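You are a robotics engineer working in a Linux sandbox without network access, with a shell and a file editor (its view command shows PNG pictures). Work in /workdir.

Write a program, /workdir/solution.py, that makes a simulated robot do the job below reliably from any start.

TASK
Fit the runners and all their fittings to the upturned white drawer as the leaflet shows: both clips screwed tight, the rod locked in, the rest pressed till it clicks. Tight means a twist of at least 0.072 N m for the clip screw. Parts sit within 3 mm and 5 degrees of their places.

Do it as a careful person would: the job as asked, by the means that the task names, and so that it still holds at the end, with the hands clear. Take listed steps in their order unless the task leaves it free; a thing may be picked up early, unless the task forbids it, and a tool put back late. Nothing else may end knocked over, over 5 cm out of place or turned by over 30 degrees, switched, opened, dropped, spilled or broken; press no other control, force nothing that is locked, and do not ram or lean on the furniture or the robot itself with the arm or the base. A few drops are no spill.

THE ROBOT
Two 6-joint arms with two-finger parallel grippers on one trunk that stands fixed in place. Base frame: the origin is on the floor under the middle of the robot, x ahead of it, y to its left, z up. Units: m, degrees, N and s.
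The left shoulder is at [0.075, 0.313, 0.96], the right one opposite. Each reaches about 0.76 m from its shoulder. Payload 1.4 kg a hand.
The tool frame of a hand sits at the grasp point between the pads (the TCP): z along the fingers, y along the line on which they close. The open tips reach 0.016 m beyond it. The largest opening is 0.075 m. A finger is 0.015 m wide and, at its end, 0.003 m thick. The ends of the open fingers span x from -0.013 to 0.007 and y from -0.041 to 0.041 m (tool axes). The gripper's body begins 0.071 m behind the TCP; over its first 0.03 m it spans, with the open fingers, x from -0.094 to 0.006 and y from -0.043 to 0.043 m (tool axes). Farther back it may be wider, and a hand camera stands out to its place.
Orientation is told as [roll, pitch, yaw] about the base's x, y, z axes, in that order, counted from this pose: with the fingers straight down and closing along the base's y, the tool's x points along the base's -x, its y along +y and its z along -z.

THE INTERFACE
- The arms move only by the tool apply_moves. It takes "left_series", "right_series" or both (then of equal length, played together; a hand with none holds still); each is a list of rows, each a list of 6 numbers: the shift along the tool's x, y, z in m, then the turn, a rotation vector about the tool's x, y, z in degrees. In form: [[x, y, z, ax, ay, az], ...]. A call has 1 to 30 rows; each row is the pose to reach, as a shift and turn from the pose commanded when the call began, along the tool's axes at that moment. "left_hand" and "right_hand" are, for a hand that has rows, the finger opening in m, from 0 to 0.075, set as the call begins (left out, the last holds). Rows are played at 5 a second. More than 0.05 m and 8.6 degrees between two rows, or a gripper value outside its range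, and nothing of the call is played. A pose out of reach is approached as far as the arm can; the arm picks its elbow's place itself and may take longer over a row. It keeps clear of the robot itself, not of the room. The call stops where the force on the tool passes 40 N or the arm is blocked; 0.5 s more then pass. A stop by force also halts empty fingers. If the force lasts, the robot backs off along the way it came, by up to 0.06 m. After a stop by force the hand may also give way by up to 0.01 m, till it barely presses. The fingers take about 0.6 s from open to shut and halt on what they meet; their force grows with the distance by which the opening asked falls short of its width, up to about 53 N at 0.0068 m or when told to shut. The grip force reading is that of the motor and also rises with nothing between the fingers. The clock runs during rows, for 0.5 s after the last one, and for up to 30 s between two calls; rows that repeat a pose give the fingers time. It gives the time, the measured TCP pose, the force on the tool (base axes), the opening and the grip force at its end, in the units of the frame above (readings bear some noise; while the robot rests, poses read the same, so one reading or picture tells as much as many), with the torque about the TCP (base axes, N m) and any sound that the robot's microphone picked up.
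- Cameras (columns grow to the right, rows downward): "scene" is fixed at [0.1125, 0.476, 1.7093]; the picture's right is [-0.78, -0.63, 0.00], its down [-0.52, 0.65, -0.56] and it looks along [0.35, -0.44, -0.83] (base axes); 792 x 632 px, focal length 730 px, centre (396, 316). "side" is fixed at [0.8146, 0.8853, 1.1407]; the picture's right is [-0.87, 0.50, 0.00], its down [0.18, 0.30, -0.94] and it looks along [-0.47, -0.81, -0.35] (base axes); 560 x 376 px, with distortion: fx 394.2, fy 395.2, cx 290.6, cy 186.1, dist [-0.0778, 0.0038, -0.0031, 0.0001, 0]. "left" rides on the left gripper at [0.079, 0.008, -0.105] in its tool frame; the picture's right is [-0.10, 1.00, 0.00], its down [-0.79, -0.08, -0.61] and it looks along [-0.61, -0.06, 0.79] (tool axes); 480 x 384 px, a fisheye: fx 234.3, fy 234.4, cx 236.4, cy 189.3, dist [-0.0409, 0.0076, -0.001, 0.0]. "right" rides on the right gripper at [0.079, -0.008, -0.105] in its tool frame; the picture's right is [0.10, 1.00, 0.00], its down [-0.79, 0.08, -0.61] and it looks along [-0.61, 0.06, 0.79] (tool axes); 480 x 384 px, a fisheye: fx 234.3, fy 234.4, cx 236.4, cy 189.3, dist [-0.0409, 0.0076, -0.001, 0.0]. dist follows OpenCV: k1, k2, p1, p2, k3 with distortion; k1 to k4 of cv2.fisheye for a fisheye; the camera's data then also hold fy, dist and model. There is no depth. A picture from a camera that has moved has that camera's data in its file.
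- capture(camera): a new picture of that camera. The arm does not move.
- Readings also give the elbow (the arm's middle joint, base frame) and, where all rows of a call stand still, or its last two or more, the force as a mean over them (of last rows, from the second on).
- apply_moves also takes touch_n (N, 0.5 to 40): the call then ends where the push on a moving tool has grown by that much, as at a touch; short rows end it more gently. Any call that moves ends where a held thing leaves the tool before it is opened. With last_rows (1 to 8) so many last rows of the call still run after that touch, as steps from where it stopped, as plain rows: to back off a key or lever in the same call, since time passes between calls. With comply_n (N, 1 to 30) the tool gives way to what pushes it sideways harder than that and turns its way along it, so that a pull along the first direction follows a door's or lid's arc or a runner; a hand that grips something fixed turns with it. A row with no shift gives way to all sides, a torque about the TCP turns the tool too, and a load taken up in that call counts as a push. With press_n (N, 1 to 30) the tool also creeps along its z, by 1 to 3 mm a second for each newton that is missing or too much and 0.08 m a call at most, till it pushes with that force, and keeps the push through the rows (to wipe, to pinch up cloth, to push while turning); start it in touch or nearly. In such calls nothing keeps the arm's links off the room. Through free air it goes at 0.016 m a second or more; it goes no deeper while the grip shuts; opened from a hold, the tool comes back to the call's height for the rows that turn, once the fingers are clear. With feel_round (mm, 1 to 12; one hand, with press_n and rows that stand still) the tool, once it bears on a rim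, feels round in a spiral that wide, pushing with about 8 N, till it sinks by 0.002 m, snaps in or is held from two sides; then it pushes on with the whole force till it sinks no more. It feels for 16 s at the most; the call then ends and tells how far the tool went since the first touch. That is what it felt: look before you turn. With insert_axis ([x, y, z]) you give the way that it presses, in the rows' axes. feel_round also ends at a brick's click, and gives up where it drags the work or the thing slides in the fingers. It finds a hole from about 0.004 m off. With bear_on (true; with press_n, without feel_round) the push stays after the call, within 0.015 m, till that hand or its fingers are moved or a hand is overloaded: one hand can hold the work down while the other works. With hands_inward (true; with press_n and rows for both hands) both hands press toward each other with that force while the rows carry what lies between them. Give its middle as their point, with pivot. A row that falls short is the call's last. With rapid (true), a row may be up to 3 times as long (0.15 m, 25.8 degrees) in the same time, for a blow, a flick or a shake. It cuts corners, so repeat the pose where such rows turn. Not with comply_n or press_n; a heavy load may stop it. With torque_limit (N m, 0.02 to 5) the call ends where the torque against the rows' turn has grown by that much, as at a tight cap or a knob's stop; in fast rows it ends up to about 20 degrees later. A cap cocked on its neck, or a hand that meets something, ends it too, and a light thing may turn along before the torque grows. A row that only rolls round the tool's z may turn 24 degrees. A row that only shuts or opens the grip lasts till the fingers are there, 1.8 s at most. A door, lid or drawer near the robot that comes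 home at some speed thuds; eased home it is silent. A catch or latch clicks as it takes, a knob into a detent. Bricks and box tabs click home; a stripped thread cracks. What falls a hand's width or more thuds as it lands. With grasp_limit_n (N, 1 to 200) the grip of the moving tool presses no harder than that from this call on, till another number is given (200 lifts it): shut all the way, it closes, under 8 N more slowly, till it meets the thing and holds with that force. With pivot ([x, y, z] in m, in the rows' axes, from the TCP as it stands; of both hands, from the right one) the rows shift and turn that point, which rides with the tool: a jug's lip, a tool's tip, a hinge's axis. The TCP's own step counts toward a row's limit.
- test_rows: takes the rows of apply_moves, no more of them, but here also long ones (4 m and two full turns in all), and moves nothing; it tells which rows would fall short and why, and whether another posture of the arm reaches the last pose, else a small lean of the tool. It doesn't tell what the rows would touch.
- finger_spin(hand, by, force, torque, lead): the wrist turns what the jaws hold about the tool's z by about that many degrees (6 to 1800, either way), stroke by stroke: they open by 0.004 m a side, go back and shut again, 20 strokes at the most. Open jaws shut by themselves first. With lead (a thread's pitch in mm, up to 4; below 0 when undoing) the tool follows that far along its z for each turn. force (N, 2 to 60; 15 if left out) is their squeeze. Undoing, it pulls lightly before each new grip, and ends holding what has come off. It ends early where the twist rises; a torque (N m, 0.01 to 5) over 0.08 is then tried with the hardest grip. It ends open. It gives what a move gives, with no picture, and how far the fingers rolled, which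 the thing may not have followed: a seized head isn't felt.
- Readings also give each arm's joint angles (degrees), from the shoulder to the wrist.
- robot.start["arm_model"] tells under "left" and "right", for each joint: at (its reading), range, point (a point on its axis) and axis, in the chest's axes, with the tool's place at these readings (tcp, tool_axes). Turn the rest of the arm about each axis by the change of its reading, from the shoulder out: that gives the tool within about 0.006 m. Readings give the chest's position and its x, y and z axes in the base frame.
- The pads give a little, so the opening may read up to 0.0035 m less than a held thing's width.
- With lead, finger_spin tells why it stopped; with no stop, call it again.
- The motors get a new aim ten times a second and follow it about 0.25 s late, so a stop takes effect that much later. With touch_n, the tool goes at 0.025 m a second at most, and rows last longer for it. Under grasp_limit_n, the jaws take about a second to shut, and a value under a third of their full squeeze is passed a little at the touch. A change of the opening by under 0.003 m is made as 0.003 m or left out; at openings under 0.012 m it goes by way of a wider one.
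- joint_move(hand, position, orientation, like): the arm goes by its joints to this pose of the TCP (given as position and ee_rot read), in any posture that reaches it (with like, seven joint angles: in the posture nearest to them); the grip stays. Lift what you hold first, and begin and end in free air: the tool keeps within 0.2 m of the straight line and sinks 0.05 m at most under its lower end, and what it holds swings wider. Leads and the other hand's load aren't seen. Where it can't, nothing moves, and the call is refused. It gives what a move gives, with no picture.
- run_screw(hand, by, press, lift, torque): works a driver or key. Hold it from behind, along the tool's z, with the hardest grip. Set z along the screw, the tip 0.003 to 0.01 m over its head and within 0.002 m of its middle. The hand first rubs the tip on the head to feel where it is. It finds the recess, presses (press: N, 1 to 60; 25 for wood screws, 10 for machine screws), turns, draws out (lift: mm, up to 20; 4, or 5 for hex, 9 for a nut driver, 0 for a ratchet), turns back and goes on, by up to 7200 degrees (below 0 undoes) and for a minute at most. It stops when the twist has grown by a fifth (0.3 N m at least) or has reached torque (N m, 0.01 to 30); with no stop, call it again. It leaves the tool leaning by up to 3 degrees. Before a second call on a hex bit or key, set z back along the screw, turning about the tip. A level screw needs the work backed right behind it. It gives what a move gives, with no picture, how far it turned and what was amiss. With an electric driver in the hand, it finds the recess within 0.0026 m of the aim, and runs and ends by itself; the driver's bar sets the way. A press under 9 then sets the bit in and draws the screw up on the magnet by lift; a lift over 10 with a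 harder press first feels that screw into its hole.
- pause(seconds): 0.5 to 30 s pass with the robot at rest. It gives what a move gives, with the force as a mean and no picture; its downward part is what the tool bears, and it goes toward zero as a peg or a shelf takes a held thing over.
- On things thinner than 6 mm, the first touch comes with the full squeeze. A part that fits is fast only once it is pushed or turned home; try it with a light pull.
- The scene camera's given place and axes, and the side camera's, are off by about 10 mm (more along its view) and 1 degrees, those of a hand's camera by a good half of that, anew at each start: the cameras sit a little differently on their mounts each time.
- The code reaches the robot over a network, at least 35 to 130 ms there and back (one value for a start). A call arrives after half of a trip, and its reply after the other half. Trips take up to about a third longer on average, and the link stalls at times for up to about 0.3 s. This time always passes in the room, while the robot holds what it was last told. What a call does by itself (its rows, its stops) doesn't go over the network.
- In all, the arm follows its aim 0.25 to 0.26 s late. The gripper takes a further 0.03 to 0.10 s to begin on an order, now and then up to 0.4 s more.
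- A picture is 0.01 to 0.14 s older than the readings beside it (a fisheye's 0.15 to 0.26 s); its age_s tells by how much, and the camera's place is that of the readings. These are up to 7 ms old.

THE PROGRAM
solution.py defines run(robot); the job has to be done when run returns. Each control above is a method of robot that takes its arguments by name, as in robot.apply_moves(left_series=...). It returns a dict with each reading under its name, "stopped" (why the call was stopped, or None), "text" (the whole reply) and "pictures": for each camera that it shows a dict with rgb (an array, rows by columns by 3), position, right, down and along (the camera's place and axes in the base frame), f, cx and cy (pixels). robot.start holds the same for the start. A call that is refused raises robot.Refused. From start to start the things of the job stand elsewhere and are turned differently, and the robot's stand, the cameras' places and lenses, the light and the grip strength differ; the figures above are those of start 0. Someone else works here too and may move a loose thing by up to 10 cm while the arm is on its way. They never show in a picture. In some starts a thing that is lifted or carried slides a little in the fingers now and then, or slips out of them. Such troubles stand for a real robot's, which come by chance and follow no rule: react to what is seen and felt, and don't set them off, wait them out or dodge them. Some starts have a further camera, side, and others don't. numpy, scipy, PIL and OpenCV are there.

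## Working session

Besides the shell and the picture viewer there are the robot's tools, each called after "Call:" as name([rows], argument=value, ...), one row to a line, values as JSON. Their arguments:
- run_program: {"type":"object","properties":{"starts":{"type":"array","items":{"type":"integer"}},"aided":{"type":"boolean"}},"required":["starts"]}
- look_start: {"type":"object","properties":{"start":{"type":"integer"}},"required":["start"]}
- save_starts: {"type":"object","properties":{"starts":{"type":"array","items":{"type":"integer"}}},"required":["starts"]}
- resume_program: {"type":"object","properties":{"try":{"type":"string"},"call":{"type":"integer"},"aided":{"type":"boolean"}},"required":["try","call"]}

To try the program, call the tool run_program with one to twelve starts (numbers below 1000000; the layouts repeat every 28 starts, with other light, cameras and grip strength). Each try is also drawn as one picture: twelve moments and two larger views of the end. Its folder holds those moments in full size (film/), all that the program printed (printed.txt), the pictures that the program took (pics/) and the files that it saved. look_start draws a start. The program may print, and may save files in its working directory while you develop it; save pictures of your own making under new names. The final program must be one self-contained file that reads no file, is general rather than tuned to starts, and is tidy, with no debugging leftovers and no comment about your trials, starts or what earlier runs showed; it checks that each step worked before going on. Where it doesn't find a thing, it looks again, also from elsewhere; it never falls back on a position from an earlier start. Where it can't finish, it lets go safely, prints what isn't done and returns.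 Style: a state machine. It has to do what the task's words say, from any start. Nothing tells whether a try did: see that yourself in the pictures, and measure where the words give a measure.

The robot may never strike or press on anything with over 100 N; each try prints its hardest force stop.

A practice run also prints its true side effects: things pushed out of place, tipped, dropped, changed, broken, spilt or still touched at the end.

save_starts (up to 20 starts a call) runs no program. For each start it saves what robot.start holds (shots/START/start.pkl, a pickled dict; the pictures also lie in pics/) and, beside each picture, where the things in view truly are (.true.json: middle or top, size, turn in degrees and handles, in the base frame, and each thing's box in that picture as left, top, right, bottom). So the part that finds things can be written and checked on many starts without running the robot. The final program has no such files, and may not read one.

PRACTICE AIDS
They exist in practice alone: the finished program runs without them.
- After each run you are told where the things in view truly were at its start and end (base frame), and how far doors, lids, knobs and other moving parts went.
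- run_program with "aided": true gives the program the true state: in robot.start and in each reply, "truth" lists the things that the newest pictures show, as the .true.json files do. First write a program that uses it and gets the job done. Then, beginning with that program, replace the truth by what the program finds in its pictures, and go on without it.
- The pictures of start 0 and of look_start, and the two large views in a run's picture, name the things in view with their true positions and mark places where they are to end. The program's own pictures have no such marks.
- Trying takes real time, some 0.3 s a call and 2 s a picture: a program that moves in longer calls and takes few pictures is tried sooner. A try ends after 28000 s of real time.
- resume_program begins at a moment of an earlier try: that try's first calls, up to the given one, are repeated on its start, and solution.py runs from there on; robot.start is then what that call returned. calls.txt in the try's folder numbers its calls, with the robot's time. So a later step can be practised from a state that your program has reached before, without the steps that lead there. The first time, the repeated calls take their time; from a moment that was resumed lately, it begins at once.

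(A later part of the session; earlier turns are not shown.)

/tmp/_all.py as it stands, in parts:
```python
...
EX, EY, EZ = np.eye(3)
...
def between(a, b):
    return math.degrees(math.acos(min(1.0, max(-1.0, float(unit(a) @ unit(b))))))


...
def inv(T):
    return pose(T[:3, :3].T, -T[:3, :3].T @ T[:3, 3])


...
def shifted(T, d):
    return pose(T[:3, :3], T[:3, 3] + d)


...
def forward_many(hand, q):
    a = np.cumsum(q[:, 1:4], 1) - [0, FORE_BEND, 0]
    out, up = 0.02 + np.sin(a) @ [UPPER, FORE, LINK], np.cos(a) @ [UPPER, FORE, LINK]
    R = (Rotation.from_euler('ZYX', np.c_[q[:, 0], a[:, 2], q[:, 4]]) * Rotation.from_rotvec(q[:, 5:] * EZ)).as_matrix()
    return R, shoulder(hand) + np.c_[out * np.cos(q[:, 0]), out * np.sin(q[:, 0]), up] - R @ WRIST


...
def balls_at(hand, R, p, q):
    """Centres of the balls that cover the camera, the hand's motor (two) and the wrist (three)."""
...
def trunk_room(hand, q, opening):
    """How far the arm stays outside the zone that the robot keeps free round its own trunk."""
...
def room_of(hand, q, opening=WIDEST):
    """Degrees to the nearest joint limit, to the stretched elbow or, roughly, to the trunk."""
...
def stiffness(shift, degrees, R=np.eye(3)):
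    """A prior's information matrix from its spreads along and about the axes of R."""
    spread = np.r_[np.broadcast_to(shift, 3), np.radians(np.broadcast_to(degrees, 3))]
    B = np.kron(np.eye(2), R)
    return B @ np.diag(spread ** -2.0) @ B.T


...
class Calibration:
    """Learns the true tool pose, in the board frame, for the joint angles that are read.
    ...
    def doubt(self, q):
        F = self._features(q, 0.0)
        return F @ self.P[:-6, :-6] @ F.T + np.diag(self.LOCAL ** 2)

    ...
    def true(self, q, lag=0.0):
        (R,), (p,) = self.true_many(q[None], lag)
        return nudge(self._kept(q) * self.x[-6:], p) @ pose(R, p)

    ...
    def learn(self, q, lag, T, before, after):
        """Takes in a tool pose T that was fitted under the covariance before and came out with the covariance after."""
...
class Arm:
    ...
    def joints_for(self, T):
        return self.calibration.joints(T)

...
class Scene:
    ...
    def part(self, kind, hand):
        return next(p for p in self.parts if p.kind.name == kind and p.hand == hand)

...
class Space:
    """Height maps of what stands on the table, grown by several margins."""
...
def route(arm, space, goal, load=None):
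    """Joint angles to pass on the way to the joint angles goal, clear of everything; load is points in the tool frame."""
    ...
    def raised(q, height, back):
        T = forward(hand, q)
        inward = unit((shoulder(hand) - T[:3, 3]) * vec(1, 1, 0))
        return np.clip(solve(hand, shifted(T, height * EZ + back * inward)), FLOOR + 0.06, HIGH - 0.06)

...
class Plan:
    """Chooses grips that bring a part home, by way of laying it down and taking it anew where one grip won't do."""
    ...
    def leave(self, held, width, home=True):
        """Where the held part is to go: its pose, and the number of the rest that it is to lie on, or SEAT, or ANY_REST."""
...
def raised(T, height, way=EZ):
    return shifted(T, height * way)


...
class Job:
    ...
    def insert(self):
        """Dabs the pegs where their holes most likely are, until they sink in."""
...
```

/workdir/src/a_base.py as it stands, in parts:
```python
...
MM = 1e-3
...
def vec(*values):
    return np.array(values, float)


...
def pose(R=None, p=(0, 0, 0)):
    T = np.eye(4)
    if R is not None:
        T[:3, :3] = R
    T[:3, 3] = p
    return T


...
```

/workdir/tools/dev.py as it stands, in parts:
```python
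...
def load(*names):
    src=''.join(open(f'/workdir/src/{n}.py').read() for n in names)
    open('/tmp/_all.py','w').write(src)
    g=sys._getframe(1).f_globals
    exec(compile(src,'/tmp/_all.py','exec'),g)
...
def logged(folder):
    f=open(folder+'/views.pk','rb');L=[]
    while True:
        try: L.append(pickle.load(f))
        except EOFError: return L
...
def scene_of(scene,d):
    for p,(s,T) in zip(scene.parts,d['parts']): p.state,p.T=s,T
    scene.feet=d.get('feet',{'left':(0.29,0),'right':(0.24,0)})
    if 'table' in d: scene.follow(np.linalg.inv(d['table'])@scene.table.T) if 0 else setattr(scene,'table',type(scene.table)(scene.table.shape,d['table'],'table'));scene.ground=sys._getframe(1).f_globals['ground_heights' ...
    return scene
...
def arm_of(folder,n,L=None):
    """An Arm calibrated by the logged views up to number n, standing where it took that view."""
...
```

View /workdir/runs/037_start601/film.png

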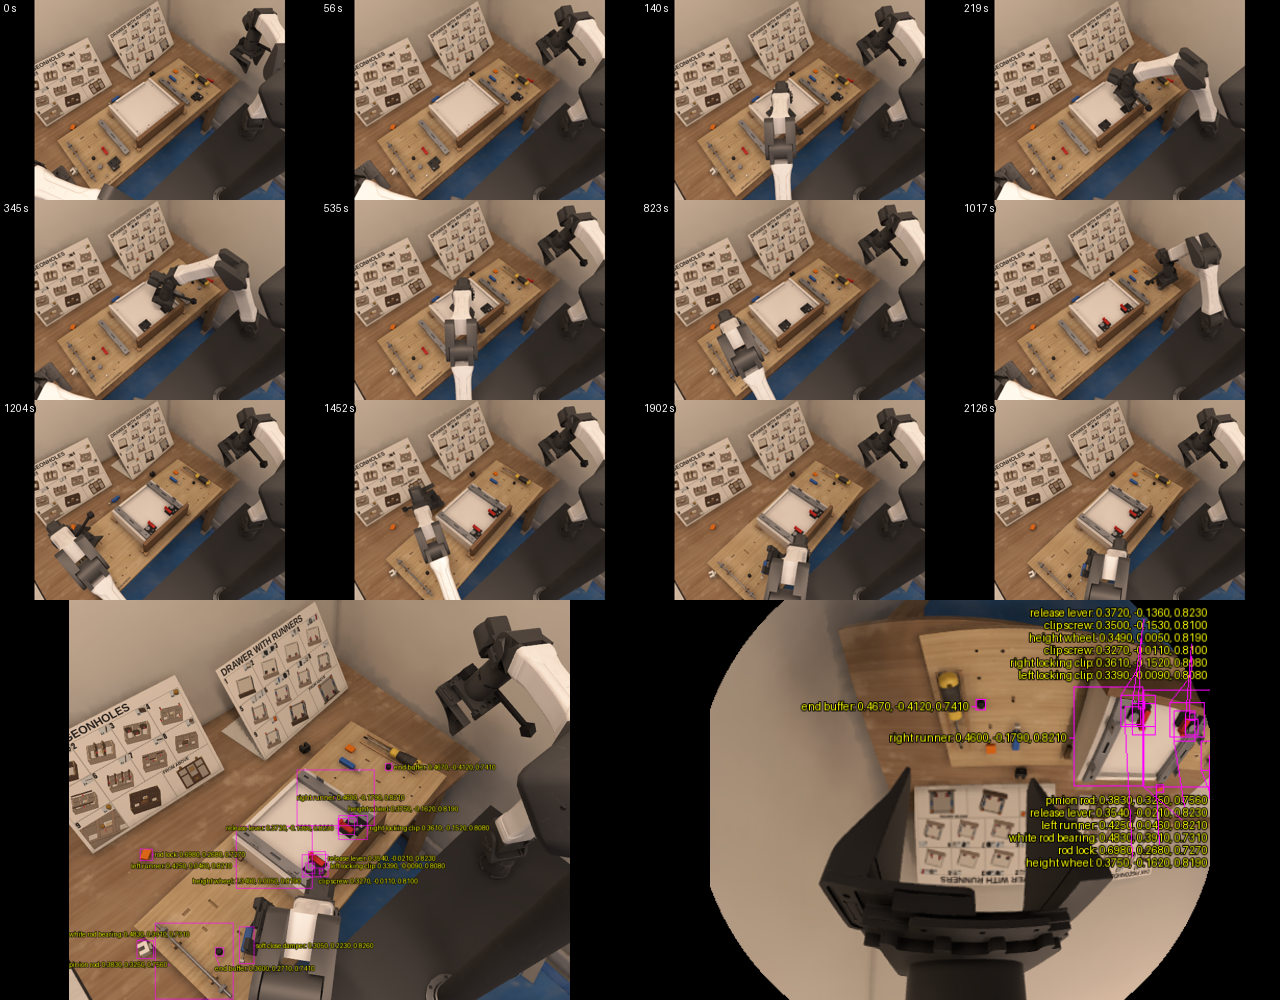

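```bash
cd /workdir && awk '$1+0>=1690 && $1+0<=1800 || /t=17[0-9][0-9]/' runs/037_start601/log.txt | cut -c1-230 | grep -v cover | head -70
```

```text
 1692 laid [-95.8 307.7 25.4] TRUE([-87.2 297.4 26.0] 7 90)
 1692 go 5 0
 1696   view 152 #789 0.75 [0.5 0.7 0.2 0.1 0.1 0.1]
 1696 go 5 0
 1700   view 153 #791 0.72 [0.7 0.4 -0.9 -0.1 -0.1 -0.0]
 1700 sighting ((left damper 0.74)) 0.14 tilt 90/90 ERR[0.5 -0.5 -0.5]
 1700 == left damper loose 8 #791 [-86.8 297.0 25.5] tilt 90
 1700 take L 0.6/10.4 w52 o66 lean30f cz0.0 tip [0.0 -3.1 9.0] c [-1.0 -0.0 -0.0] 
 1700 go 5 0
 1710   view 154 #794 0.7 [0.1 -1.0 -0.6 -0.1 -0.0 -0.2]
 1710 hover 0.7 0.94 [0.0 0.3 0.1 0.1 0.7 0.0] tilt 90/90 ERR[0.5 -0.1 -0.4]
 1717 reach 2 [-3.5 2.6 0.6] [-0.6 1.2 -0.6] [0.4 1.5 3.0 1.2 -1.1 0.8]
 1719 shut 0.0509 0.052 51.2
 1719   view 155 #799 0.63 [0.3 0.8 -0.3 0.0 -0.1 0.2]
 1719 held 0.68 0.68 147 [0.5 -0.2 0.0 0.3 0.9 -0.3] tilt 91/90 ERR[1.2 -0.6 -0.3]
 1721 leave (2 lean61c cz0.0 [-88.8 298.0 24.0] tilt 0)
 1721 go 4 0
   #801 t=1728 apply_moves {'left hand out of reach, approached as far as the arm can': "row 30 (row 30: the arm would meet the robot's body; short by 0.013 m and 0.0 degrees)"}
   #802 t=1729 apply_moves {'left hand out of reach, approached as far as the arm can': "row 1 (row 1: the arm would meet the robot's body; short by 0.024 m and 0.0 degrees)"}
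   #803 t=1730 apply_moves {'left hand out of reach, approached as far as the arm can': "row 1 (row 1: the arm would meet the robot's body; short by 0.023 m and 0.0 degrees)"}
   #804 t=1730 apply_moves {'left hand out of reach, approached as far as the arm can': "row 1 (row 1: the arm would meet the robot's body; short by 0.047 m and 0.0 degrees)"}
 1730 TROUBLE lay Trouble() (lay hover)
   #805 t=1732 apply_moves {'left hand out of reach, approached as far as the arm can': "row 4 (row 4: the arm would meet the robot's body; short by 0.003 m and 0.0 degrees)"}
 1743 anchor [2.0 -10.4 0.6 1.8 2.8 7.3] 3.086
 1743 leave (2 lean61c cz0.0 [-88.8 298.0 24.0] tilt 0)
 1743 go 1 0
   #811 t=1744 apply_moves {'left hand out of reach, approached as far as the arm can': "row 1 (row 1: the arm would meet the robot's body; short by 0.008 m and 0.0 degrees)"}
   #812 t=1745 apply_moves {'left hand out of reach, approached as far as the arm can': "row 1 (row 1: the arm would meet the robot's body; short by 0.047 m and 1.0 degrees)"}
 1745 TROUBLE lay Trouble() (lay hover)
 1757 anchor [1.0 -2.0 -3.4 5.2 -0.5 1.6] 1.521
 1757 leave (2 lean61c cz0.0 [-88.8 298.0 24.0] tilt 0)
 1757 go 1 0
   #819 t=1758 apply_moves {'left hand out of reach, approached as far as the arm can': "row 1 (row 1: the arm would meet the robot's body; short by 0.008 m and 0.0 degrees)"}
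   #820 t=1759 apply_moves {'left hand out of reach, approached as far as the arm can': "row 1 (row 1: the arm would meet the robot's body; short by 0.048 m and 1.0 degrees)"}
 1759 TROUBLE lay Trouble() (lay hover)
 1772 anchor [2.6 -8.2 -1.1 6.8 -0.2 2.8] 3.803
 1772 leave (2 lean61c cz0.0 [-88.8 298.0 24.0] tilt 0)
 1772 go 1 0
   #827 t=1772 apply_moves {'left hand out of reach, approached as far as the arm can': "row 1 (row 1: the arm would meet the robot's body; short by 0.012 m and 0.0 degrees)"}
   #828 t=1773 apply_moves {'left hand out of reach, approached as far as the arm can': "row 1 (row 1: the arm would meet the robot's body; short by 0.024 m and 0.0 degrees)"}
   #829 t=1774 apply_moves {'left hand out of reach, approached as far as the arm can': "row 1 (row 1: the arm would meet the robot's body; short by 0.024 m and 0.0 degrees)"}
   #830 t=1775 apply_moves {'left hand out of reach, approached as far as the arm can': "row 1 (row 1: the arm would meet the robot's body; short by 0.025 m and 0.0 degrees)"}
   #831 t=1776 apply_moves {'left hand out of reach, approached as far as the arm can': "row 1 (row 1: the arm would meet the robot's body; short by 0.022 m and 0.0 degrees)"}
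   #832 t=1776 apply_moves {'left hand out of reach, approached as far as the arm can': "row 1 (row 1: the arm would meet the robot's body; short by 0.046 m and 1.0 degrees)"}
 1776 TROUBLE lay Trouble() (lay hover)
 1789 anchor [-0.4 0.7 1.6 -2.9 0.8 0.8] 0.5564
 1789 leave (2 lean61c cz0.0 [-88.8 298.0 24.0] tilt 0)
 1789 go 1 0
   #839 t=1790 apply_moves {'left hand out of reach, approached as far as the arm can': "row 1 (row 1: the arm would meet the robot's body; short by 0.015 m and 0.0 degrees)"}
   #840 t=1790 apply_moves {'left hand out of reach, approached as far as the arm can': "row 1 (row 1: the arm would meet the robot's body; short by 0.024 m and 0.0 degrees)"}
   #841 t=1791 apply_moves {'left hand out of reach, approached as far as the arm can': "row 1 (row 1: the arm would meet the robot's body; short by 0.024 m and 0.0 degrees)"}
   #842 t=1792 apply_moves {'left hand out of reach, approached as far as the arm can': "row 1 (row 1: the arm would meet the robot's body; short by 0.024 m and 0.0 degrees)"}
   #843 t=1793 apply_moves {'left hand out of reach, approached as far as the arm can': "row 1 (row 1: the arm would meet the robot's body; short by 0.023 m and 0.0 degrees)"}
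   #844 t=1794 apply_moves {'left hand out of reach, approached as far as the arm can': "row 1 (row 1: the arm would meet the robot's body; short by 0.047 m and 1.0 degrees)"}
 1794 TROUBLE lay Trouble() (lay hover)
```

```bash
cd /workdir && sed -n 799,806p runs/037_start601/calls.txt | cut -c1-300; sed -n 130,169p src/a_base.py; ls runs/037_start601/film | tail -4; cat tools/t_block.py | head -40
```

```text
799 1718.9 s capture
800 1721.3 s apply_moves
801 1728.2 s apply_moves
802 1728.9 s apply_moves
803 1729.7 s apply_moves
804 1730.5 s apply_moves
805 1731.9 s apply_moves
806 1735.1 s apply_moves
    return chain(hand, q)[0]


def forward_many(hand, q):
    a = np.cumsum(q[:, 1:4], 1) - [0, FORE_BEND, 0]
    out, up = 0.02 + np.sin(a) @ [UPPER, FORE, LINK], np.cos(a) @ [UPPER, FORE, LINK]
    R = (Rotation.from_euler('ZYX', np.c_[q[:, 0], a[:, 2], q[:, 4]]) * Rotation.from_rotvec(q[:, 5:] * EZ)).as_matrix()
    return R, shoulder(hand) + np.c_[out * np.cos(q[:, 0]), out * np.sin(q[:, 0]), up] - R @ WRIST


def levers(q):
    """How far the hand's weight hangs out from each joint."""
    a = np.cumsum(q[:, 1:4], 1) - [0, FORE_BEND, 0]
    c, s = np.cos(q[:, 4]), np.sin(q[:, 4])
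    x, y = 0.014 * np.cos(q[:, 5]), 0.014 * np.sin(q[:, 5])
    out = np.sin(a) * [UPPER, FORE, LINK]
    out[:, 2] += np.cos(a[:, 2]) * x + np.sin(a[:, 2]) * (y * s + 0.0663 * c)
    return np.c_[0 * x, np.cumsum(out[:, ::-1], 1)[:, ::-1], (0.0663 * s - y * c) * np.cos(a[:, 2]), 0 * x]


def balls_at(hand, R, p, q):
    """Centres of the balls that cover the camera, the hand's motor (two) and the wrist (three)."""
    on_hand = np.array([[87, 8.5 * SIGN[hand], -115], [-44, 0, -110], [-44, 0, -140]]) * MM @ R.transpose(0, 2, 1) + p[:, None]
    wrist = p + R @ WRIST
    across = np.cos(q[:, 5:]) * R[:, :, 0] - np.sin(q[:, 5:]) * R[:, :, 1]
    knuckle = wrist - LINK * (np.sin(q[:, 4:5]) * np.cross(R[:, :, 2], across) + np.cos(q[:, 4:5]) * R[:, :, 2])
    return np.concatenate([on_hand, np.stack([wrist, wrist - 0.06 * across, knuckle], 1)], 1)


def trunk_room(hand, q, opening):
    """How far the arm stays outside the zone that the robot keeps free round its own trunk."""
    R, p = forward_many(hand, q)
    spread = HAND_CORNERS[:, 3:4] * (R[:, :, 1] * opening[:, None] / 2)[:, None]
    P = np.concatenate([balls_at(hand, R, p, q), HAND_CORNERS[:, :3] * MM @ R.transpose(0, 2, 1) + p[:, None] + spread], 1)
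    bar = np.stack([P[..., 0] - 0.157, np.abs(P[..., 1]) - 0.43, np.abs(P[..., 2] - 0.824) - 0.031], -1)
    bar = np.linalg.norm(np.maximum(bar, 0), axis=-1) + np.minimum(bar.max(-1), 0)
    column = np.hypot(np.hypot(P[..., 0] - 0.06, np.abs(P[..., 1]) - 0.3), np.maximum(0.85 - P[..., 2], 0)) - 0.055
    return (np.minimum(bar, column) - np.r_[19, 36, 30, 41, 50, 56, HAND_CORNERS[:, 4]] * MM).min(1)


08_1204s.png
09_1452s.png
10_1902s.png
11_2126s.png
import sys,re
sys.path.insert(0,'/workdir/tools')
from dev import *
load('a_base','b_shapes','c_vision','d_models','e_arm','f_scene')
rows=[]
for run in sys.argv[1:]:
    L=logged(run);n=0;blocked=None;name=''
    for line in open(run+'/log.txt'):
        m=re.search(r' view (\d+) ',line)
        if m: n=int(m[1])
        if ' == ' in line: name=' '.join(line.split()[2:4])
        if 'blocked' in line: blocked=int(re.search(r'row (\d+)',line)[1])
        elif ' push ' in line:
            F=float(line.split()[2]);d=L[n-1];hand=d['hand'];q=d['q']
            if d['held'] is not None:
                pt=d['held'][:3,3]
                T=forward(hand,q);T[2,3]-=0.015;q=solve(hand,T)
                c=loaded(hand,q[None],pt[None],-F*EZ)[0]
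                g=gap(forward(hand,c),T)
                rows.append((g[0]*1e3,g[1],F,np.degrees(c-q),blocked,run[-3:],name,between(T[:3,2],-EZ),'snap' in line,(forward(hand,c)-T)[:3,3]*1e3))
            blocked=None
        elif not line.startswith('   #'): blocked=None
rows.sort(key=lambda r:-r[0]);seen=set()
for r in rows:
    k=(r[5],r[6],r[2],r[4],round(r[7]/5))
    if k in seen or r[0]<100 and not r[4]: continue
    seen.add(k);print(f'{r[0]:.0f} {r[1]:.0f} F{r[2]:.0f}',r[3].round(0),r[4],r[5],r[6],f'lean{r[7]:.0f}','S'*r[8],r[9].round(0))
```

```bash
cd /workdir && cat tools/dev.py | head -40; grep -n "HAND_CORNERS" src/a_base.py | head -2; sed -n '/^HAND_CORNERS/,+4p' src/a_base.py; cat > tools/t_stuck.py <<'E'
import sys,re
sys.path.insert(0,'/workdir/tools')
from dev import *
load('a_base','b_shapes','c_vision','d_models','e_arm','f_scene','g_space','i_find','h_grasp')
L=logged('runs/037_start601');d=L[154]
print(d['n'],np.degrees(d['q']),d['base'],d['held'],d['tool'])
hand='left';cal=Calibration(hand,pose());cal.base=d['base']
print('model tool',cal.true(d['q'])-d['tool'])
tool=pose(None,vec(-88.8,298,24)*MM)
for yaw in (0,):
  T=d['tool']@d['held'];print(T)
E
python tools/t_stuck.py; grep -h "meet the robot" runs/03[4-7]_*/log.txt | wc -l; grep -c "meet the robot" runs/037_*/log.txt
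```

```text
import sys,json,glob,pickle,os,time
def load(*names):
    src=''.join(open(f'/workdir/src/{n}.py').read() for n in names)
    open('/tmp/_all.py','w').write(src)
    g=sys._getframe(1).f_globals
    exec(compile(src,'/tmp/_all.py','exec'),g)
import cv2,numpy as np
np.set_printoptions(precision=4,suppress=True,linewidth=160)
def pic(f):
    p=json.load(open(f[:-4]+'.json')); p['rgb']=cv2.imread(f)[:,:,::-1].copy(); return p
def draw(view,sets,sc=2,agree=None,crop=None,gamma=0.7):
    im=(np.clip(view.rgb/np.percentile(view.rgb,99),0,1)**gamma*255).astype(np.uint8)[:,:,::-1]
    x0,y0=0,0
    if crop is not None:
        x0,y0,S=int(crop[0]-crop[2]//2),int(crop[1]-crop[2]//2),crop[2]
        im=cv2.copyMakeBorder(im,400,400,400,400,0)[y0+400:y0+400+S,x0+400:x0+400+S]
    im=cv2.resize(im,None,fx=sc,fy=sc,interpolation=cv2.INTER_CUBIC)
    for k,px in enumerate(sets):
        for i,p in enumerate(px):
            a=1 if agree is None else agree[k][i]
            q=((p-[x0,y0]+0.5)*sc-0.5)*16
            if abs(q).max()<1e6: cv2.circle(im,(int(q[0]),int(q[1])),12,(0,255,0) if a>0.4 else (255,0,255),-1,cv2.LINE_AA,4)
    return im
def grid(ims,cols,out='/workdir/v/a.png'):
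    h=max(i.shape[0] for i in ims);w=max(i.shape[1] for i in ims)
    M=np.zeros(((len(ims)+cols-1)//cols*h,cols*w,3),np.uint8)
    for k,i in enumerate(ims): M[k//cols*h:k//cols*h+i.shape[0],k%cols*w:k%cols*w+i.shape[1]]=i
    cv2.imwrite(out,M)
def truth(s):
    return json.load(open(f'/workdir/shots/{s}/pics/000_scene.true.json'))['things']
def centre(s):
    t={x['name']:x['centre'] for x in truth(s%28)}
    r=t['right runner']
    return np.array([r[0],r[1]+0.212,0.72])
def views_of(folder):
    """Views saved by a survey, rebuilt."""
    g=sys._getframe(1).f_globals;out=[];G={h:g['Gripper'](h) for h in('left','right')}
    for d in pickle.load(open(folder+'/views.pkl','rb')):
        v=g['View'](dict(rgb=d['rgb'],f=d['focal'][0],fy=d['focal'][1],cx=d['middle'][0],cy=d['middle'][1],dist=d['dist'],model=d['model'],right=[1,0,0],down=[0,1,0],along=[0,0,1],position=[0,0,0]))
        v.T=d['T'];v.own=[g['Body'](b.shape,T) for b,T in zip(G[d['hand']].bodies(0.07),d['own'])];v.tag=d['tag'];v.hand=d['hand'];v.score=d['score'];v.placed=v.score>0.42;out.append(v)
89:HAND_CORNERS = np.array([[x, side * y, z, side * moves, margin] for side in (1, -1) for x, y, z, moves, margin in (
162:    spread = HAND_CORNERS[:, 3:4] * (R[:, :, 1] * opening[:, None] / 2)[:, None]
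HAND_CORNERS = np.array([[x, side * y, z, side * moves, margin] for side in (1, -1) for x, y, z, moves, margin in (
    (5, 2, 5, 1, 15), (7, 14, -34, 1, 18), (8, 24, -62, 1, 7), (-45, 18, -42, 1, 18), (-88, 24, -68, 1, 14),
    (0, 37, -83, 0, 5), (-84, 37, -83, 0, 35))])
SIGN = {'left': 1, 'right': -1}

155 [ -1.9904  48.1117 103.056   53.7548  17.8167 -37.8211] [[ 0.9893  0.145  -0.0153 -0.4074]
 [-0.145   0.9894  0.0021  0.1322]
 [ 0.0154  0.0001  0.9999 -0.7216]
 [ 0.      0.      0.      1.    ]] [[ 0.     -0.5    -0.866   0.0063]
 [-1.     -0.     -0.      0.    ]
 [ 0.      0.866  -0.5     0.0181]
 [ 0.      0.      0.      1.    ]] [[-0.7243 -0.5395 -0.4293 -0.073 ]
 [-0.4715  0.8419 -0.2626  0.2951]
 [ 0.5031  0.0122 -0.8642  0.0372]
 [ 0.      0.      0.      1.    ]]
model tool [[-0.0138  0.027  -0.0094 -0.0022]
 [ 0.012   0.0162  0.0332  0.0038]
 [-0.0091  0.02   -0.0047  0.0004]
 [ 0.      0.      0.      0.    ]]
[[ 0.5395 -0.0096  0.8419 -0.0854]
 [-0.8419  0.0084  0.5396  0.2874]
 [-0.0122 -0.9999 -0.0036  0.0247]
 [ 0.      0.      0.      1.    ]]
177
runs/037_start600/log.txt:0
runs/037_start601/log.txt:124
runs/037_start602/log.txt:0
runs/037_start603/log.txt:1
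runs/037_start604/log.txt:0
runs/037_start605/log.txt:0
runs/037_start606/log.txt:0
runs/037_start607/log.txt:0
runs/037_start608/log.txt:0
runs/037_start609/log.txt:0
```

View /workdir/runs/037_start601/film/11_2126s.png

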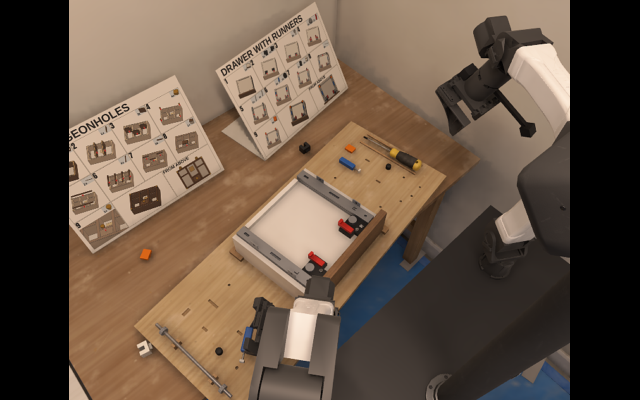

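```bash
cd /workdir && sed -n '40,80p' tools/dev.py; cat src/f_scene.py | head -120
```

```text
        v.T=d['T'];v.own=[g['Body'](b.shape,T) for b,T in zip(G[d['hand']].bodies(0.07),d['own'])];v.tag=d['tag'];v.hand=d['hand'];v.score=d['score'];v.placed=v.score>0.42;out.append(v)
    return out
def logged(folder):
    f=open(folder+'/views.pk','rb');L=[]
    while True:
        try: L.append(pickle.load(f))
        except EOFError: return L
def view_of(folder,n,L=None):
    """Logged view number n of a run, rebuilt; also its record."""
    g=sys._getframe(1).f_globals;L=L or logged(folder);d=L[n-1]
    files=sorted((f for f in glob.glob(folder+'/pics/*.png') if not os.path.basename(f).startswith('000') and f.endswith(('left.png','right.png'))),key=lambda f:int(os.path.basename(f).split('_')[0]))
    v=g['View'](pic(files[n-1]));v.T=d['T'];v.tool=d['tool'];v.own=[g['Body'](b.shape,T) for b,T in zip(g['Gripper'](d['hand']).bodies(0.07),d['own'])];v.score=d['score']
    if 'base' in d: v.others=[g['Body'](g['TRUNK'],d['base'])]
    return v,d
def scene_of(scene,d):
    for p,(s,T) in zip(scene.parts,d['parts']): p.state,p.T=s,T
    scene.feet=d.get('feet',{'left':(0.29,0),'right':(0.24,0)})
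    if 'table' in d: scene.follow(np.linalg.inv(d['table'])@scene.table.T) if 0 else setattr(scene,'table',type(scene.table)(scene.table.shape,d['table'],'table'));scene.ground=sys._getframe(1).f_globals['ground_heights'](d['table'],scene.feet)
    return scene
def outline(view,bodies,fixed=()):
    g=sys._getframe(1).f_globals;e=g['Edges'](view,bodies,list(fixed));return view.project(e.P)
def arm_of(folder,n,L=None):
    """An Arm calibrated by the logged views up to number n, standing where it took that view."""
    g=sys._getframe(1).f_globals;L=L or logged(folder);d=L[n-1];hand=d['hand']
    A=g['Arm'].__new__(g['Arm']);A.hand,A.side,A.gripper,A.mount,A.q=hand,g['SIGN'][hand],g['Gripper'](hand),d['mount'],d['q']
    first=[e for e in L if e['hand']==hand][0];board=g['forward'](hand,first['q'])@g['inv'](first['tool'])
    A.calibration=c=g['Calibration'](hand,g['pose'](None,g['apply'](g['forward'](hand,first['q']),(0,0,0))-first['tool'][:3,3]))
    for e in L[:n]:
        if e['hand']==hand and e['score']>0.4: B=4*c.doubt(e['q']);c.learn(e['q'],0.0,e['tool'],B,np.linalg.inv(np.linalg.inv(B)+g['stiffness'](0.0004,0.1)))
    A.opening=A.width=0.075;A.bias=g['USUAL_BIAS'];A.adrift=False;A.burden=0;A.burden_at=np.zeros(3);A.heard=[];A.command=A.read=g['forward'](hand,A.q);A.rest=g['solve'](hand,g['pose'](g['DOWN'],(0.27,0.42*A.side,0.97)))
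    return A

# ---------------------------------------------------------------- what is known of the scene

class Part:
    """One part: where it belongs, where it is (T) and in what state: slot, loose, lost, held, set (in its holes) or home."""

    def __init__(self, kind, hand):
        self.kind, self.hand, self.side = kind, hand, SIGN[hand]
        self.name = kind.name if kind.name == 'rod' else f'{hand} {kind.name}'
        self.long = kind.name in ('runner', 'rod')
        self.shape = Shape(mirrored(kind.solids(self.side), self.side), 3 if self.long else 1.5)
        flip = vec(1, self.side, 1) * MM
        self.slot = pose(None, kind.slot * flip)
        self.seat = pose(turn(EZ, 90) if kind.name == 'rod' else None, kind.seat * flip)
        self.T, self.state = self.slot, 'slot'
        self.axis = EX if kind.name == 'rod' else EZ if kind.folds == ROUND else None
        spins = [np.eye(3)] if self.axis is None else [turn(self.axis, a) for a in range(0, 360, 15)]
        self.twins = np.array([turn(EZ, a) @ R for a in (0, 180)[:max(kind.folds, 1)] for R in spins])
        self.hull = self.shape.V[ConvexHull(self.shape.V).vertices]
        self.balance = np.average([s.V.mean(0) for s in self.shape.solids], 0, [ConvexHull(s.V).volume for s in self.shape.solids])
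        self.rests, self.grips = self._rests(), None
        self.pegs = vec(0, 0, 0) if kind.name == 'rod' else self.shape.V[self.shape.V[:, 2] < -MM].mean(0) * vec(1, 1, 0)
        self.glints = kind.name == 'screw'
        self.hint = self.doubted = self.presumed = None
        self.failed, self.balked, self.spills, self.touched = [], [], [], False
        self.tries = self.hooked = self.turned = self.spared = 0

    def _rests(self):
        """The part's downward directions when it lies on a flat top, each with the tilt that it then survives."""
        V = self.hull
        if self.axis is not None:
            V = V[np.abs(V[:, 1]) < 0.01 * MM]
            V = np.vstack([V + 0.05 * EY, V - 0.05 * EY])
        hull, rests = ConvexHull(V), []
        for e in hull.equations:
            height = -(e[:3] @ self.balance + e[3])
            if any(between(e[:3], d) < 2 for down, _ in rests for d in self.twins @ down) or height > 0.04:
                continue
            flat = (V[np.abs(V @ e[:3] + e[3]) < 0.05 * MM] - self.balance) @ facing(e[:3]).T
            margin = math.degrees(math.atan2(-ConvexHull(flat[:, :2]).equations[:, 2].max(), height))
            if margin > 2:
                rests.append((e[:3], margin))
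        return rests

    def nearest_rest(self):
        """The number of the steady rest that is most like the way the part lies."""
        return int(np.argmax([(-self.twins @ down @ self.T[2, :3]).max() + (margin > 9) for down, margin in self.rests]))

    def body(self, T=None):
        return Body(self.shape, self.T if T is None else T, self.name)

    def nearest(self, T, goal):
        """Of the poses that look the same as T, the one nearest to goal."""
        R = max(T[:3, :3] @ self.twins, key=lambda R: np.sum(R * goal[:3, :3]))
        if self.axis is not None:
            R = R @ exp3(self.axis * (log3(R.T @ goal[:3, :3]) @ self.axis))
        return pose(R, T[:3, 3])

    def apart(self, A, B):
        """How far the part's farthest point moves from one pose to the other."""
        return float(np.linalg.norm(apply(self.nearest(A, B), self.hull) - apply(B, self.hull), axis=1).max())


def facing(down):
    """The least turn that makes this direction point down."""
    axis = np.cross(down, -EZ)
    return turn(axis if norm(axis) > 1e-6 else EY, between(down, -EZ))


def foot_at(feet, y):
    """How far behind the board's first place the leaflets stand on the table; feet holds a line for each side."""
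    left, right = (middle + slope * (y - 0.26 * SIGN[hand]) for hand, (middle, slope) in feet.items())
    return np.where(y > -0.005, left, right)


class Scene:
    def __init__(self):
        self.table = Body(Shape(table_solids(), 20), np.eye(4), 'table')
        self.board = Body(Shape(board_solids(), 4), np.eye(4), 'board')
        self.driver = Body(Shape(driver_solids(), 10), np.eye(4), 'driver')
        self.drawer = Body(Shape(drawer_solids(), 3), np.eye(4), 'drawer')
        self.parts = [Part(kind, hand) for kind in KINDS.values() for hand in SIGN if (kind.name, hand) != ('rod', 'right')]
        self.feet = {hand: (0.22, 0.0) for hand in SIGN}
        self.ground = ground_heights(self.table.T, self.feet)

    def follow(self, M):
        """Takes in that the board has slid by M, and with it the frame in which all is told."""
        self.table = self.table.moved(inv(M))
        self.ground = ground_heights(self.table.T, self.feet)
        for part in self.parts:
            if part.hint is not None and part.hint[2] < BOARD_TOP * MM:
                x, y, z = apply(inv(M), part.hint)
                part.hint = vec(math.copysign(max(abs(x), 0.187), x) if abs(y) < 0.43 else x, y, z)

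    def displaced(self, hand):
        """How much farther from the robot this hand's end of the board is than it was at first."""
        return apply(inv(self.table.T), HANDLE_Y * SIGN[hand] * EY)[0]

    def in_range(self, points):
        """Whether points lie where nothing but the table and the job's things is to be seen."""
        x, y, z = apply(inv(self.table.T), points).T
        behind = foot_at(self.feet, y) - 0.005 + 0.2 * (np.abs(y) > 0.56)
        on_board = (z > 0.01) & (np.abs(points[:, :2]) < (0.176, 0.431)).all(1)
        return on_board | (z > -0.001) & (x > -0.1945) & (x < behind) & (y > -0.6) & (y < 0.58)

    def part(self, kind, hand):
        return next(p for p in self.parts if p.kind.name == kind and p.hand == hand)

    def bodies(self, *states, without=None):
        return [p.body() for p in self.parts if p.state in states and p is not without]

    def landmarks(self, without=None):
        return [self.board, self.drawer] + self.bodies('slot', 'home', without=without)

    def surroundings(self, without=None):
        return [self.table, self.driver] + self.bodies('loose', 'set', without=without)

    def locate(self, view, covariance, without=None, start=None):
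        """Corrects a view's pose by the board and what is fixed on it; covariance is about the camera's place."""
        moving, fixed, eye = self.landmarks(without), self.surroundings(without), view.T[:3, 3]
```

```bash
cd /workdir && cat > tools/t_stuck.py <<'E'
import sys,re
sys.path.insert(0,'/workdir/tools')
from dev import *
load('a_base','b_shapes','c_vision','d_models','e_arm','f_scene','g_space','i_find','h_grasp')
def note(*a): pass
run='runs/037_start601';L=logged(run);d=L[154]
A=arm_of(run,155,L);c=A.calibration
# re-learn with right base
c=A.calibration=Calibration('left',inv(d['base']))
for e in L[140:155]:
    if e['hand']=='left' and e['score']>0.4: B=4*c.doubt(e['q']);c.learn(e['q'],0.0,e['tool'],B,np.linalg.inv(np.linalg.inv(B)+stiffness(0.0004,0.1)))
sc=scene_of(Scene(),d);part=sc.part('damper','left');part.state='held';sp=Space(sc,part)
A.shunned=[];A.width=0.051;A.opening=0
plan=Plan(A,part,sp);T,rest=plan.leave(d['held'],0.052,True);tool=T@inv(d['held']);print(rest,T[:3,3]*1e3,between(tool[:3,2],-EZ))
for h in (0,0.012,0.02,0.03,0.047):
    q=A.joints_for(raised(tool,h)) if 0 else A.joints_for(shifted(tool,h*EZ));print(h,np.degrees(q).round(0),room_of('left',q[None],0.052),trunk_room('left',q[None],vec(0.052))*1e3)
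A.q=A.joints_for(shifted(d['tool'],0.016*EZ))
goal=A.joints_for(shifted(tool,0.02*EZ))
stops,f=route(A,sp,goal,None);print(f)
q0=A.q
for s in stops:
    for t in np.linspace(0,1,6)[1:]:
        q=q0+(s-q0)*t;R,p=forward_many('left',q[None])
        print(np.degrees(q).round(0),(trunk_room('left',q[None],vec(0.052))*1e3).round(0),'tcp',(p[0]*1e3).round(0),(balls_at('left',R,p,q[None])[0][[0,3,4,5]]*1e3).round(0).tolist())
    q0=s
E
python tools/t_stuck.py
```

```text
2 [-88.8296 297.9729  24.    ] 60.00000000000001
0 [-52.  28. 147.   8. -62. -90.] [2.8132] [7.033]
0.012 [-52.  24. 147.  11. -62. -90.] [5.9411] [14.8529]
0.02 [-52.  22. 146.  13. -62. -90.] [6.682] [16.705]
0.03 [-52.  20. 146.  16. -62. -90.] [3.4831] [8.7079]
0.047 [-52.  15. 146.  21. -62. -90.] [0.1832] [0.4579]
0.0
[ -2.  42. 101.  61.  18. -38.] [128.] tcp [323. 215. 805.] [[308.0, 206.0, 949.0], [420.0, 288.0, 927.0], [475.0, 286.0, 902.0], [451.0, 287.0, 994.0]]
[ -2.  39.  99.  67.  18. -38.] [130.] tcp [326. 215. 833.] [[310.0, 206.0, 977.0], [423.0, 288.0, 955.0], [477.0, 286.0, 930.0], [454.0, 287.0, 1022.0]]
[ -2.  36.  97.  72.  18. -38.] [131.] tcp [326. 215. 862.] [[310.0, 206.0, 1005.0], [423.0, 288.0, 984.0], [477.0, 286.0, 958.0], [454.0, 287.0, 1051.0]]
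[ -2.  32.  95.  77.  18. -38.] [133.] tcp [323. 215. 891.] [[308.0, 206.0, 1034.0], [420.0, 288.0, 1013.0], [475.0, 286.0, 987.0], [452.0, 287.0, 1080.0]]
[ -2.  29.  94.  82.  18. -38.] [138.] tcp [319. 215. 920.] [[303.0, 206.0, 1063.0], [416.0, 288.0, 1042.0], [470.0, 286.0, 1016.0], [447.0, 287.0, 1109.0]]
[  4.  24.  96.  80.  14. -25.] [141.] tcp [316. 257. 930.] [[279.0, 254.0, 1070.0], [403.0, 321.0, 1064.0], [459.0, 325.0, 1043.0], [428.0, 323.0, 1133.0]]
[  9.  18.  98.  79.  11. -13.] [121.] tcp [310. 299. 939.] [[255.0, 301.0, 1072.0], [386.0, 351.0, 1084.0], [443.0, 360.0, 1069.0], [405.0, 354.0, 1156.0]]
[ 14.  13. 100.  77.   7.   0.] [103.] tcp [300. 340. 948.] [[231.0, 346.0, 1075.0], [365.0, 378.0, 1103.0], [422.0, 393.0, 1093.0], [377.0, 381.0, 1176.0]]
[ 20.   7. 103.  75.   4.  13.] [98.] tcp [287. 381. 958.] [[207.0, 389.0, 1078.0], [341.0, 401.0, 1121.0], [397.0, 422.0, 1115.0], [347.0, 403.0, 1194.0]]
[ 25.   2. 105.  73.   0.  25.] [104.] tcp [270. 420. 970.] [[183.0, 428.0, 1085.0], [314.0, 420.0, 1136.0], [368.0, 446.0, 1136.0], [314.0, 420.0, 1210.0]]
[ 10.   1. 111.  69. -12.   2.] [70.] tcp [278. 375. 954.] [[196.0, 348.0, 1070.0], [329.0, 346.0, 1116.0], [388.0, 356.0, 1116.0], [329.0, 346.0, 1190.0]]
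[ -6.  -0. 117.  65. -25. -21.] [64.] tcp [284. 333. 939.] [[195.0, 273.0, 1035.0], [322.0, 274.0, 1096.0], [382.0, 267.0, 1095.0], [323.0, 273.0, 1170.0]]
[-21.  -2. 123.  60. -37. -44.] [80.] tcp [290. 292. 926.] [[186.0, 211.0, 986.0], [295.0, 208.0, 1076.0], [351.0, 187.0, 1075.0], [296.0, 208.0, 1150.0]]
[-37.  -3. 128.  56. -49. -67.] [65.] tcp [295. 249. 918.] [[179.0, 164.0, 936.0], [251.0, 157.0, 1056.0], [299.0, 121.0, 1055.0], [253.0, 156.0, 1130.0]]
[-52.  -4. 134.  52. -62. -90.] [28.] tcp [294. 202. 920.] [[176.0, 122.0, 898.0], [197.0, 122.0, 1037.0], [234.0, 75.0, 1036.0], [199.0, 120.0, 1111.0]]
[-52.   1. 137.  44. -62. -90.] [8.] tcp [299. 196. 891.] [[180.0, 116.0, 869.0], [202.0, 116.0, 1009.0], [238.0, 69.0, 1007.0], [203.0, 115.0, 1083.0]]
[-52.   6. 139.  36. -62. -90.] [6.] tcp [301. 193. 863.] [[182.0, 114.0, 841.0], [204.0, 114.0, 980.0], [240.0, 66.0, 979.0], [205.0, 112.0, 1054.0]]
[-52.  12. 142.  29. -62. -90.] [6.] tcp [301. 194. 835.] [[182.0, 114.0, 814.0], [203.0, 114.0, 953.0], [240.0, 66.0, 951.0], [205.0, 112.0, 1027.0]]
[-52.  17. 144.  21. -62. -90.] [5.] tcp [298. 196. 809.] [[180.0, 117.0, 787.0], [201.0, 117.0, 927.0], [238.0, 69.0, 925.0], [203.0, 115.0, 1001.0]]
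[-52.  22. 146.  13. -62. -90.] [17.] tcp [294. 202. 785.] [[176.0, 122.0, 763.0], [197.0, 122.0, 902.0], [234.0, 75.0, 900.0], [199.0, 120.0, 976.0]]
```

```bash
cd /workdir && awk '{t=$1+0; if (match($0,/t=[0-9]+/)) t=substr($0,RSTART+2,RLENGTH-2)+0; if (t>=965 && t<=1200) print}' runs/037_start606/log.txt | cut -c1-200 | grep -v " go " | head -64; echo ....; awk '{t=$1+0; if (match($0,/t=[0-9]+/)) t=substr($0,RSTART+2,RLENGTH-2)+0; if (t>=2985 && t<=3040) print}' runs/037_start606/log.txt | cut -c1-200 | grep -v " go "
```

```text
  971 reach 3 [-1.6 1.5 -1.6] [0.0 1.4 -1.1] [2.5 4.5 -1.5 0.5 -1.2 0.1]
  973 shut 0.0204 0.02163 51.6
  973   view 65 #431 0.59 [0.5 -0.1 0.5 -0.1 -0.2 0.1]
  973 held 0.4 0.61 32 [-1.0 -0.0 -0.0 -0.0 2.0 -0.0] tilt 88/90 ERR[2.2 0.6 -0.6]
  975 leave (-1 lean28f cz-0.0 [-76.0 84.0 97.0] tilt 0)
  981   view 66 #434 0.74 [-0.4 0.4 0.2 0.1 0.2 0.0]
  981 held 0.73 0.73 32 [-0.3 0.0 -0.2 -0.0 -0.0 0.0] tilt 2/4 ERR[-0.3 0.2 -2.0]
  989 dab [0.0 0.0 0.0] [-0.6 1.2 -0.9 -0.3 0.5 0.3] TRUE([-77.0 84.0 100.0] 145 2)
  992 push 17 [-0.9 2.7 -3.1 0.3 1.2 0.2] [1.6 -0.5 14.4] () [0.0 -0.0 -10.0] TRUE([-77.0 84.0 99.0] 145 2)
  996 push 22 [-3.0 3.0 -4.8 0.5 1.4 0.3] [2.2 0.2 19.6] () [0.0 -0.0 -10.0] TRUE([-77.0 84.0 99.0] 145 2)
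  998 push 27 [-5.1 3.0 -6.5 0.8 2.0 0.1] [1.7 -0.6 23.4] () [0.0 -0.0 -10.0] TRUE([-77.0 84.0 99.0] 145 3)
   #441 t=1002 apply_moves {'heard': 'snap'}
 1002 push 32 [-6.3 4.1 -10.8 1.0 2.4 0.3] [0.9 -1.1 26.9] (snap) [0.0 -0.0 -10.0] TRUE([-77.0 84.0 99.0] 145 2)
   #442 t=1004 apply_moves {'heard': 'pop'}
 1004   view 67 #443 0.68 [0.4 -0.8 -0.2 0.1 0.0 -0.1]
 1004 held 0.84 0.84 32 [0.1 0.1 0.1 -0.0 0.1 0.0] tilt 1/2 ERR[1.0 -0.2 -1.8]
 1009   view 68 #446 0.76 [-0.3 -0.6 0.3 -0.0 0.1 -0.1]
 1009 check 0.93 [-0.1 0.1 -0.5 -0.1 -0.0 0.1] (snap pop) TRUE([-77.0 84.0 100.0] 145 0)
 1009 == left wheel set 2 #446 [-76.0 84.0 99.4] tilt 0
 1009 take L 0.4/0.5 w22 o36 lean10c cz0.0 tip [1.7 -0.0 3.2] c [0.0 1.0 0.0] 
 1012   view 69 #448 0.7 [0.2 -0.0 0.4 0.0 0.1 0.1]
 1012 cover 59 2
 1012 hover 0.62 0.03 [-0.0 0.1 0.1 -0.1 0.0 -0.0] tilt 0/0 ERR[1.0 0.1 -0.5]
 1012 == left wheel lost 3 #448 [-76.0 84.0 99.4] tilt 0
 1016   view 70 #450 0.67 [0.8 -1.0 -0.2 -0.1 -0.1 -0.2]
 1018   view 71 #452 0.7 [-0.2 -1.6 0.3 -0.1 0.0 -0.0]
 1021   view 72 #454 0.66 [-0.3 1.0 -0.1 0.2 0.2 0.1]
 1024   view 73 #456 0.66 [0.8 0.6 0.4 0.0 -0.1 0.2]
 1024 sighting ((left wheel 0) (left wheel 0)) 0 False
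 1028   view 74 #458 0.66 [0.9 -0.6 -0.1 -0.0 -0.1 -0.1]
 1030   view 75 #460 0.63 [0.2 -1.3 0.0 -0.1 -0.1 0.0]
 1033   view 76 #462 0.65 [0.7 0.2 0.1 -0.0 -0.0 0.0]
 1036   view 77 #464 0.7 [0.7 -2.5 0.1 0.1 0.1 -0.1]
 1040   view 78 #466 0.67 [-0.0 -1.4 -0.0 -0.0 -0.1 -0.2]
 1044   view 79 #468 0.75 [1.0 0.8 0.5 0.2 0.0 0.1]
 1046   view 80 #470 0.68 [-0.5 -1.3 -0.4 -0.0 0.1 -0.2]
 1048   view 81 #472 0.69 [0.6 -1.4 -0.9 -0.0 -0.0 -0.2]
 1051   view 82 #474 0.59 [-0.0 0.4 -0.5 0.1 -0.0 0.0]
 1054   view 83 #476 0.57 [0.6 -1.4 0.4 0.0 -0.1 0.0]
 1057   view 84 #478 0.68 [0.3 -1.5 -0.0 -0.0 -0.0 0.0]
 1060   view 85 #480 0.63 [-0.1 -1.3 -0.9 -0.1 -0.1 -0.2]
 1063   view 86 #482 0.73 [0.6 0.3 -0.1 0.2 0.1 -0.0]
 1067   view 87 #484 0.67 [-0.6 0.0 0.6 0.2 0.1 -0.2]
 1070   view 88 #486 0.65 [1.9 0.4 0.1 0.1 -0.0 -0.0]
 1070 sighting ((left wheel 0) (left wheel 0)) 0 False
 1070 spot [-107.2 -36.8 92.0] -0.6 None
 1073   view 89 #488 0.7 [0.4 0.8 -0.4 0.2 -0.0 0.1]
 1078   view 90 #490 0.74 [0.9 0.9 0.1 -0.0 -0.1 -0.0]
 1078 sighting ((left wheel 0) (left wheel 0)) 0 False
 1078 spot [109.4 4.7 92.0] 0.4 None
 1084   view 91 #492 0.68 [-0.3 0.5 -0.3 0.0 0.1 -0.0]
 1088   view 92 #494 0.6 [-0.1 -1.3 -1.0 0.0 0.2 0.0]
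 1088 sighting ((left wheel 0) (left wheel 0)) 0 False
 1088 spot [85.2 151.9 25.0] 1.7 None
 1093   view 93 #496 0.71 [-0.3 0.6 0.0 0.1 0.1 0.1]
 1095   view 94 #498 0.63 [0.2 -1.4 -0.3 0.0 -0.1 -0.2]
 1095 sighting ((left wheel 0) (left wheel 0)) 0 False
 1095 spot [30.4 149.8 25.0] 2.9 None
 1104   view 95 #501 0.76 [0.5 -0.7 0.1 0.0 -0.1 -0.1]
 1106   view 96 #503 0.79 [-0.1 0.5 -0.5 0.1 -0.1 0.1]
 1108   view 97 #505 0.75 [0.1 -1.1 0.3 -0.1 -0.1 -0.1]
 1110   view 98 #507 0.75 [-0.5 0.7 -0.3 -0.1 -0.0 0.0]
 1115   view 99 #509 0.69 [0.6 0.0 0.8 0.3 0.1 0.0]
 1117   view 100 #511 0.74 [0.4 0.5 -0.4 0.2 0.1 0.0]
....
 2987 reach 4 [-0.0 3.6 -1.1] [-0.5 0.7 -1.2] [2.6 3.9 -1.8 3.0 -2.2 0.8]
 2988 shut 0.0209 0.022 51.8
 2988   view 453 #1490 0.7 [-0.1 -0.6 -0.1 0.1 -0.0 -0.1]
 2988 held 0.42 0.42 72 [-0.2 0.1 0.1 -0.0 0.1 0.1] tilt 1/0 ERR[0.4 -0.6 -0.3]
 2991 leave (-1 lean20c cz-0.0 [99.0 114.0 129.0] tilt 0)
 2994   view 454 #1493 0.62 [-0.5 -1.2 0.2 -0.1 0.0 -0.2]
 2994 held 0.29 0.65 67 [-1.3 0.2 -1.8 0.0 -28.6 0.1] tilt 28/1 ERR[-0.3 0.1 1.9]
 3003 dab [0.0 0.0 0.0] [-0.9 1.7 2.1 -5.0 -16.2 0.6] TRUE([98.9 114.2 134.0] -90 13)
 3003   view 455 #1497 0.59 [1.9 -1.7 2.6 -0.1 -0.3 -0.2]
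 3003 held 0.37 0.37 72 [0.8 -0.0 0.5 -0.0 0.1 0.1] tilt 17/13 ERR[-0.1 -0.2 0.8]
 3003 lined [0.4 -0.1 3.9]
 3006 push 17 [-0.4 0.6 0.3 -4.9 -15.9 0.8] [-3.3 -0.2 23.7] () [-0.0 -0.0 -10.0] TRUE([98.9 114.2 133.0] -90 13)
   #1499 t=3008 apply_moves {'stopped': 'stopped in row 8 (left hand): the arm was blocked; the commanded pose is now the measured one', 'stopped in row 8 (left hand)': 'the arm was blocked; the comma
 3008 push 22 [1.0 -3.2 5.3 -5.2 -16.8 0.6] [-1.5 0.2 3.7] () [-0.0 -0.0 -10.0] TRUE([98.9 114.2 134.0] -90 12)
 3008   view 456 #1500 0.62 [-0.9 2.9 -1.1 0.1 0.2 0.3]
 3008 held 0.4 0.4 68 [0.1 0.0 0.1 -0.0 -0.0 0.0] tilt 17/12 ERR[-0.4 -0.3 0.8]
 3011 fast True [-2.0 -1.4 3.2] ()
 3023 anchor [-0.9 -21.8 51.4 -25.8 3.6 -1.1] 3.934
 3023   view 457 #1509 0.6 [1.0 0.3 -0.5 -0.1 -0.0 0.2]
 3023 check 0.16 [0.1 0.4 -0.2 -0.3 -0.1 -0.3] (click) TRUE([97.9 114.2 132.0] -91 0)
 3023 drag left 0.05342 lean15f cz0.0 [-57.2 395.0 33.5]
 3029   view 458 #1511 0.65 [0.5 0.1 -0.7 -0.2 -0.2 0.1]
```

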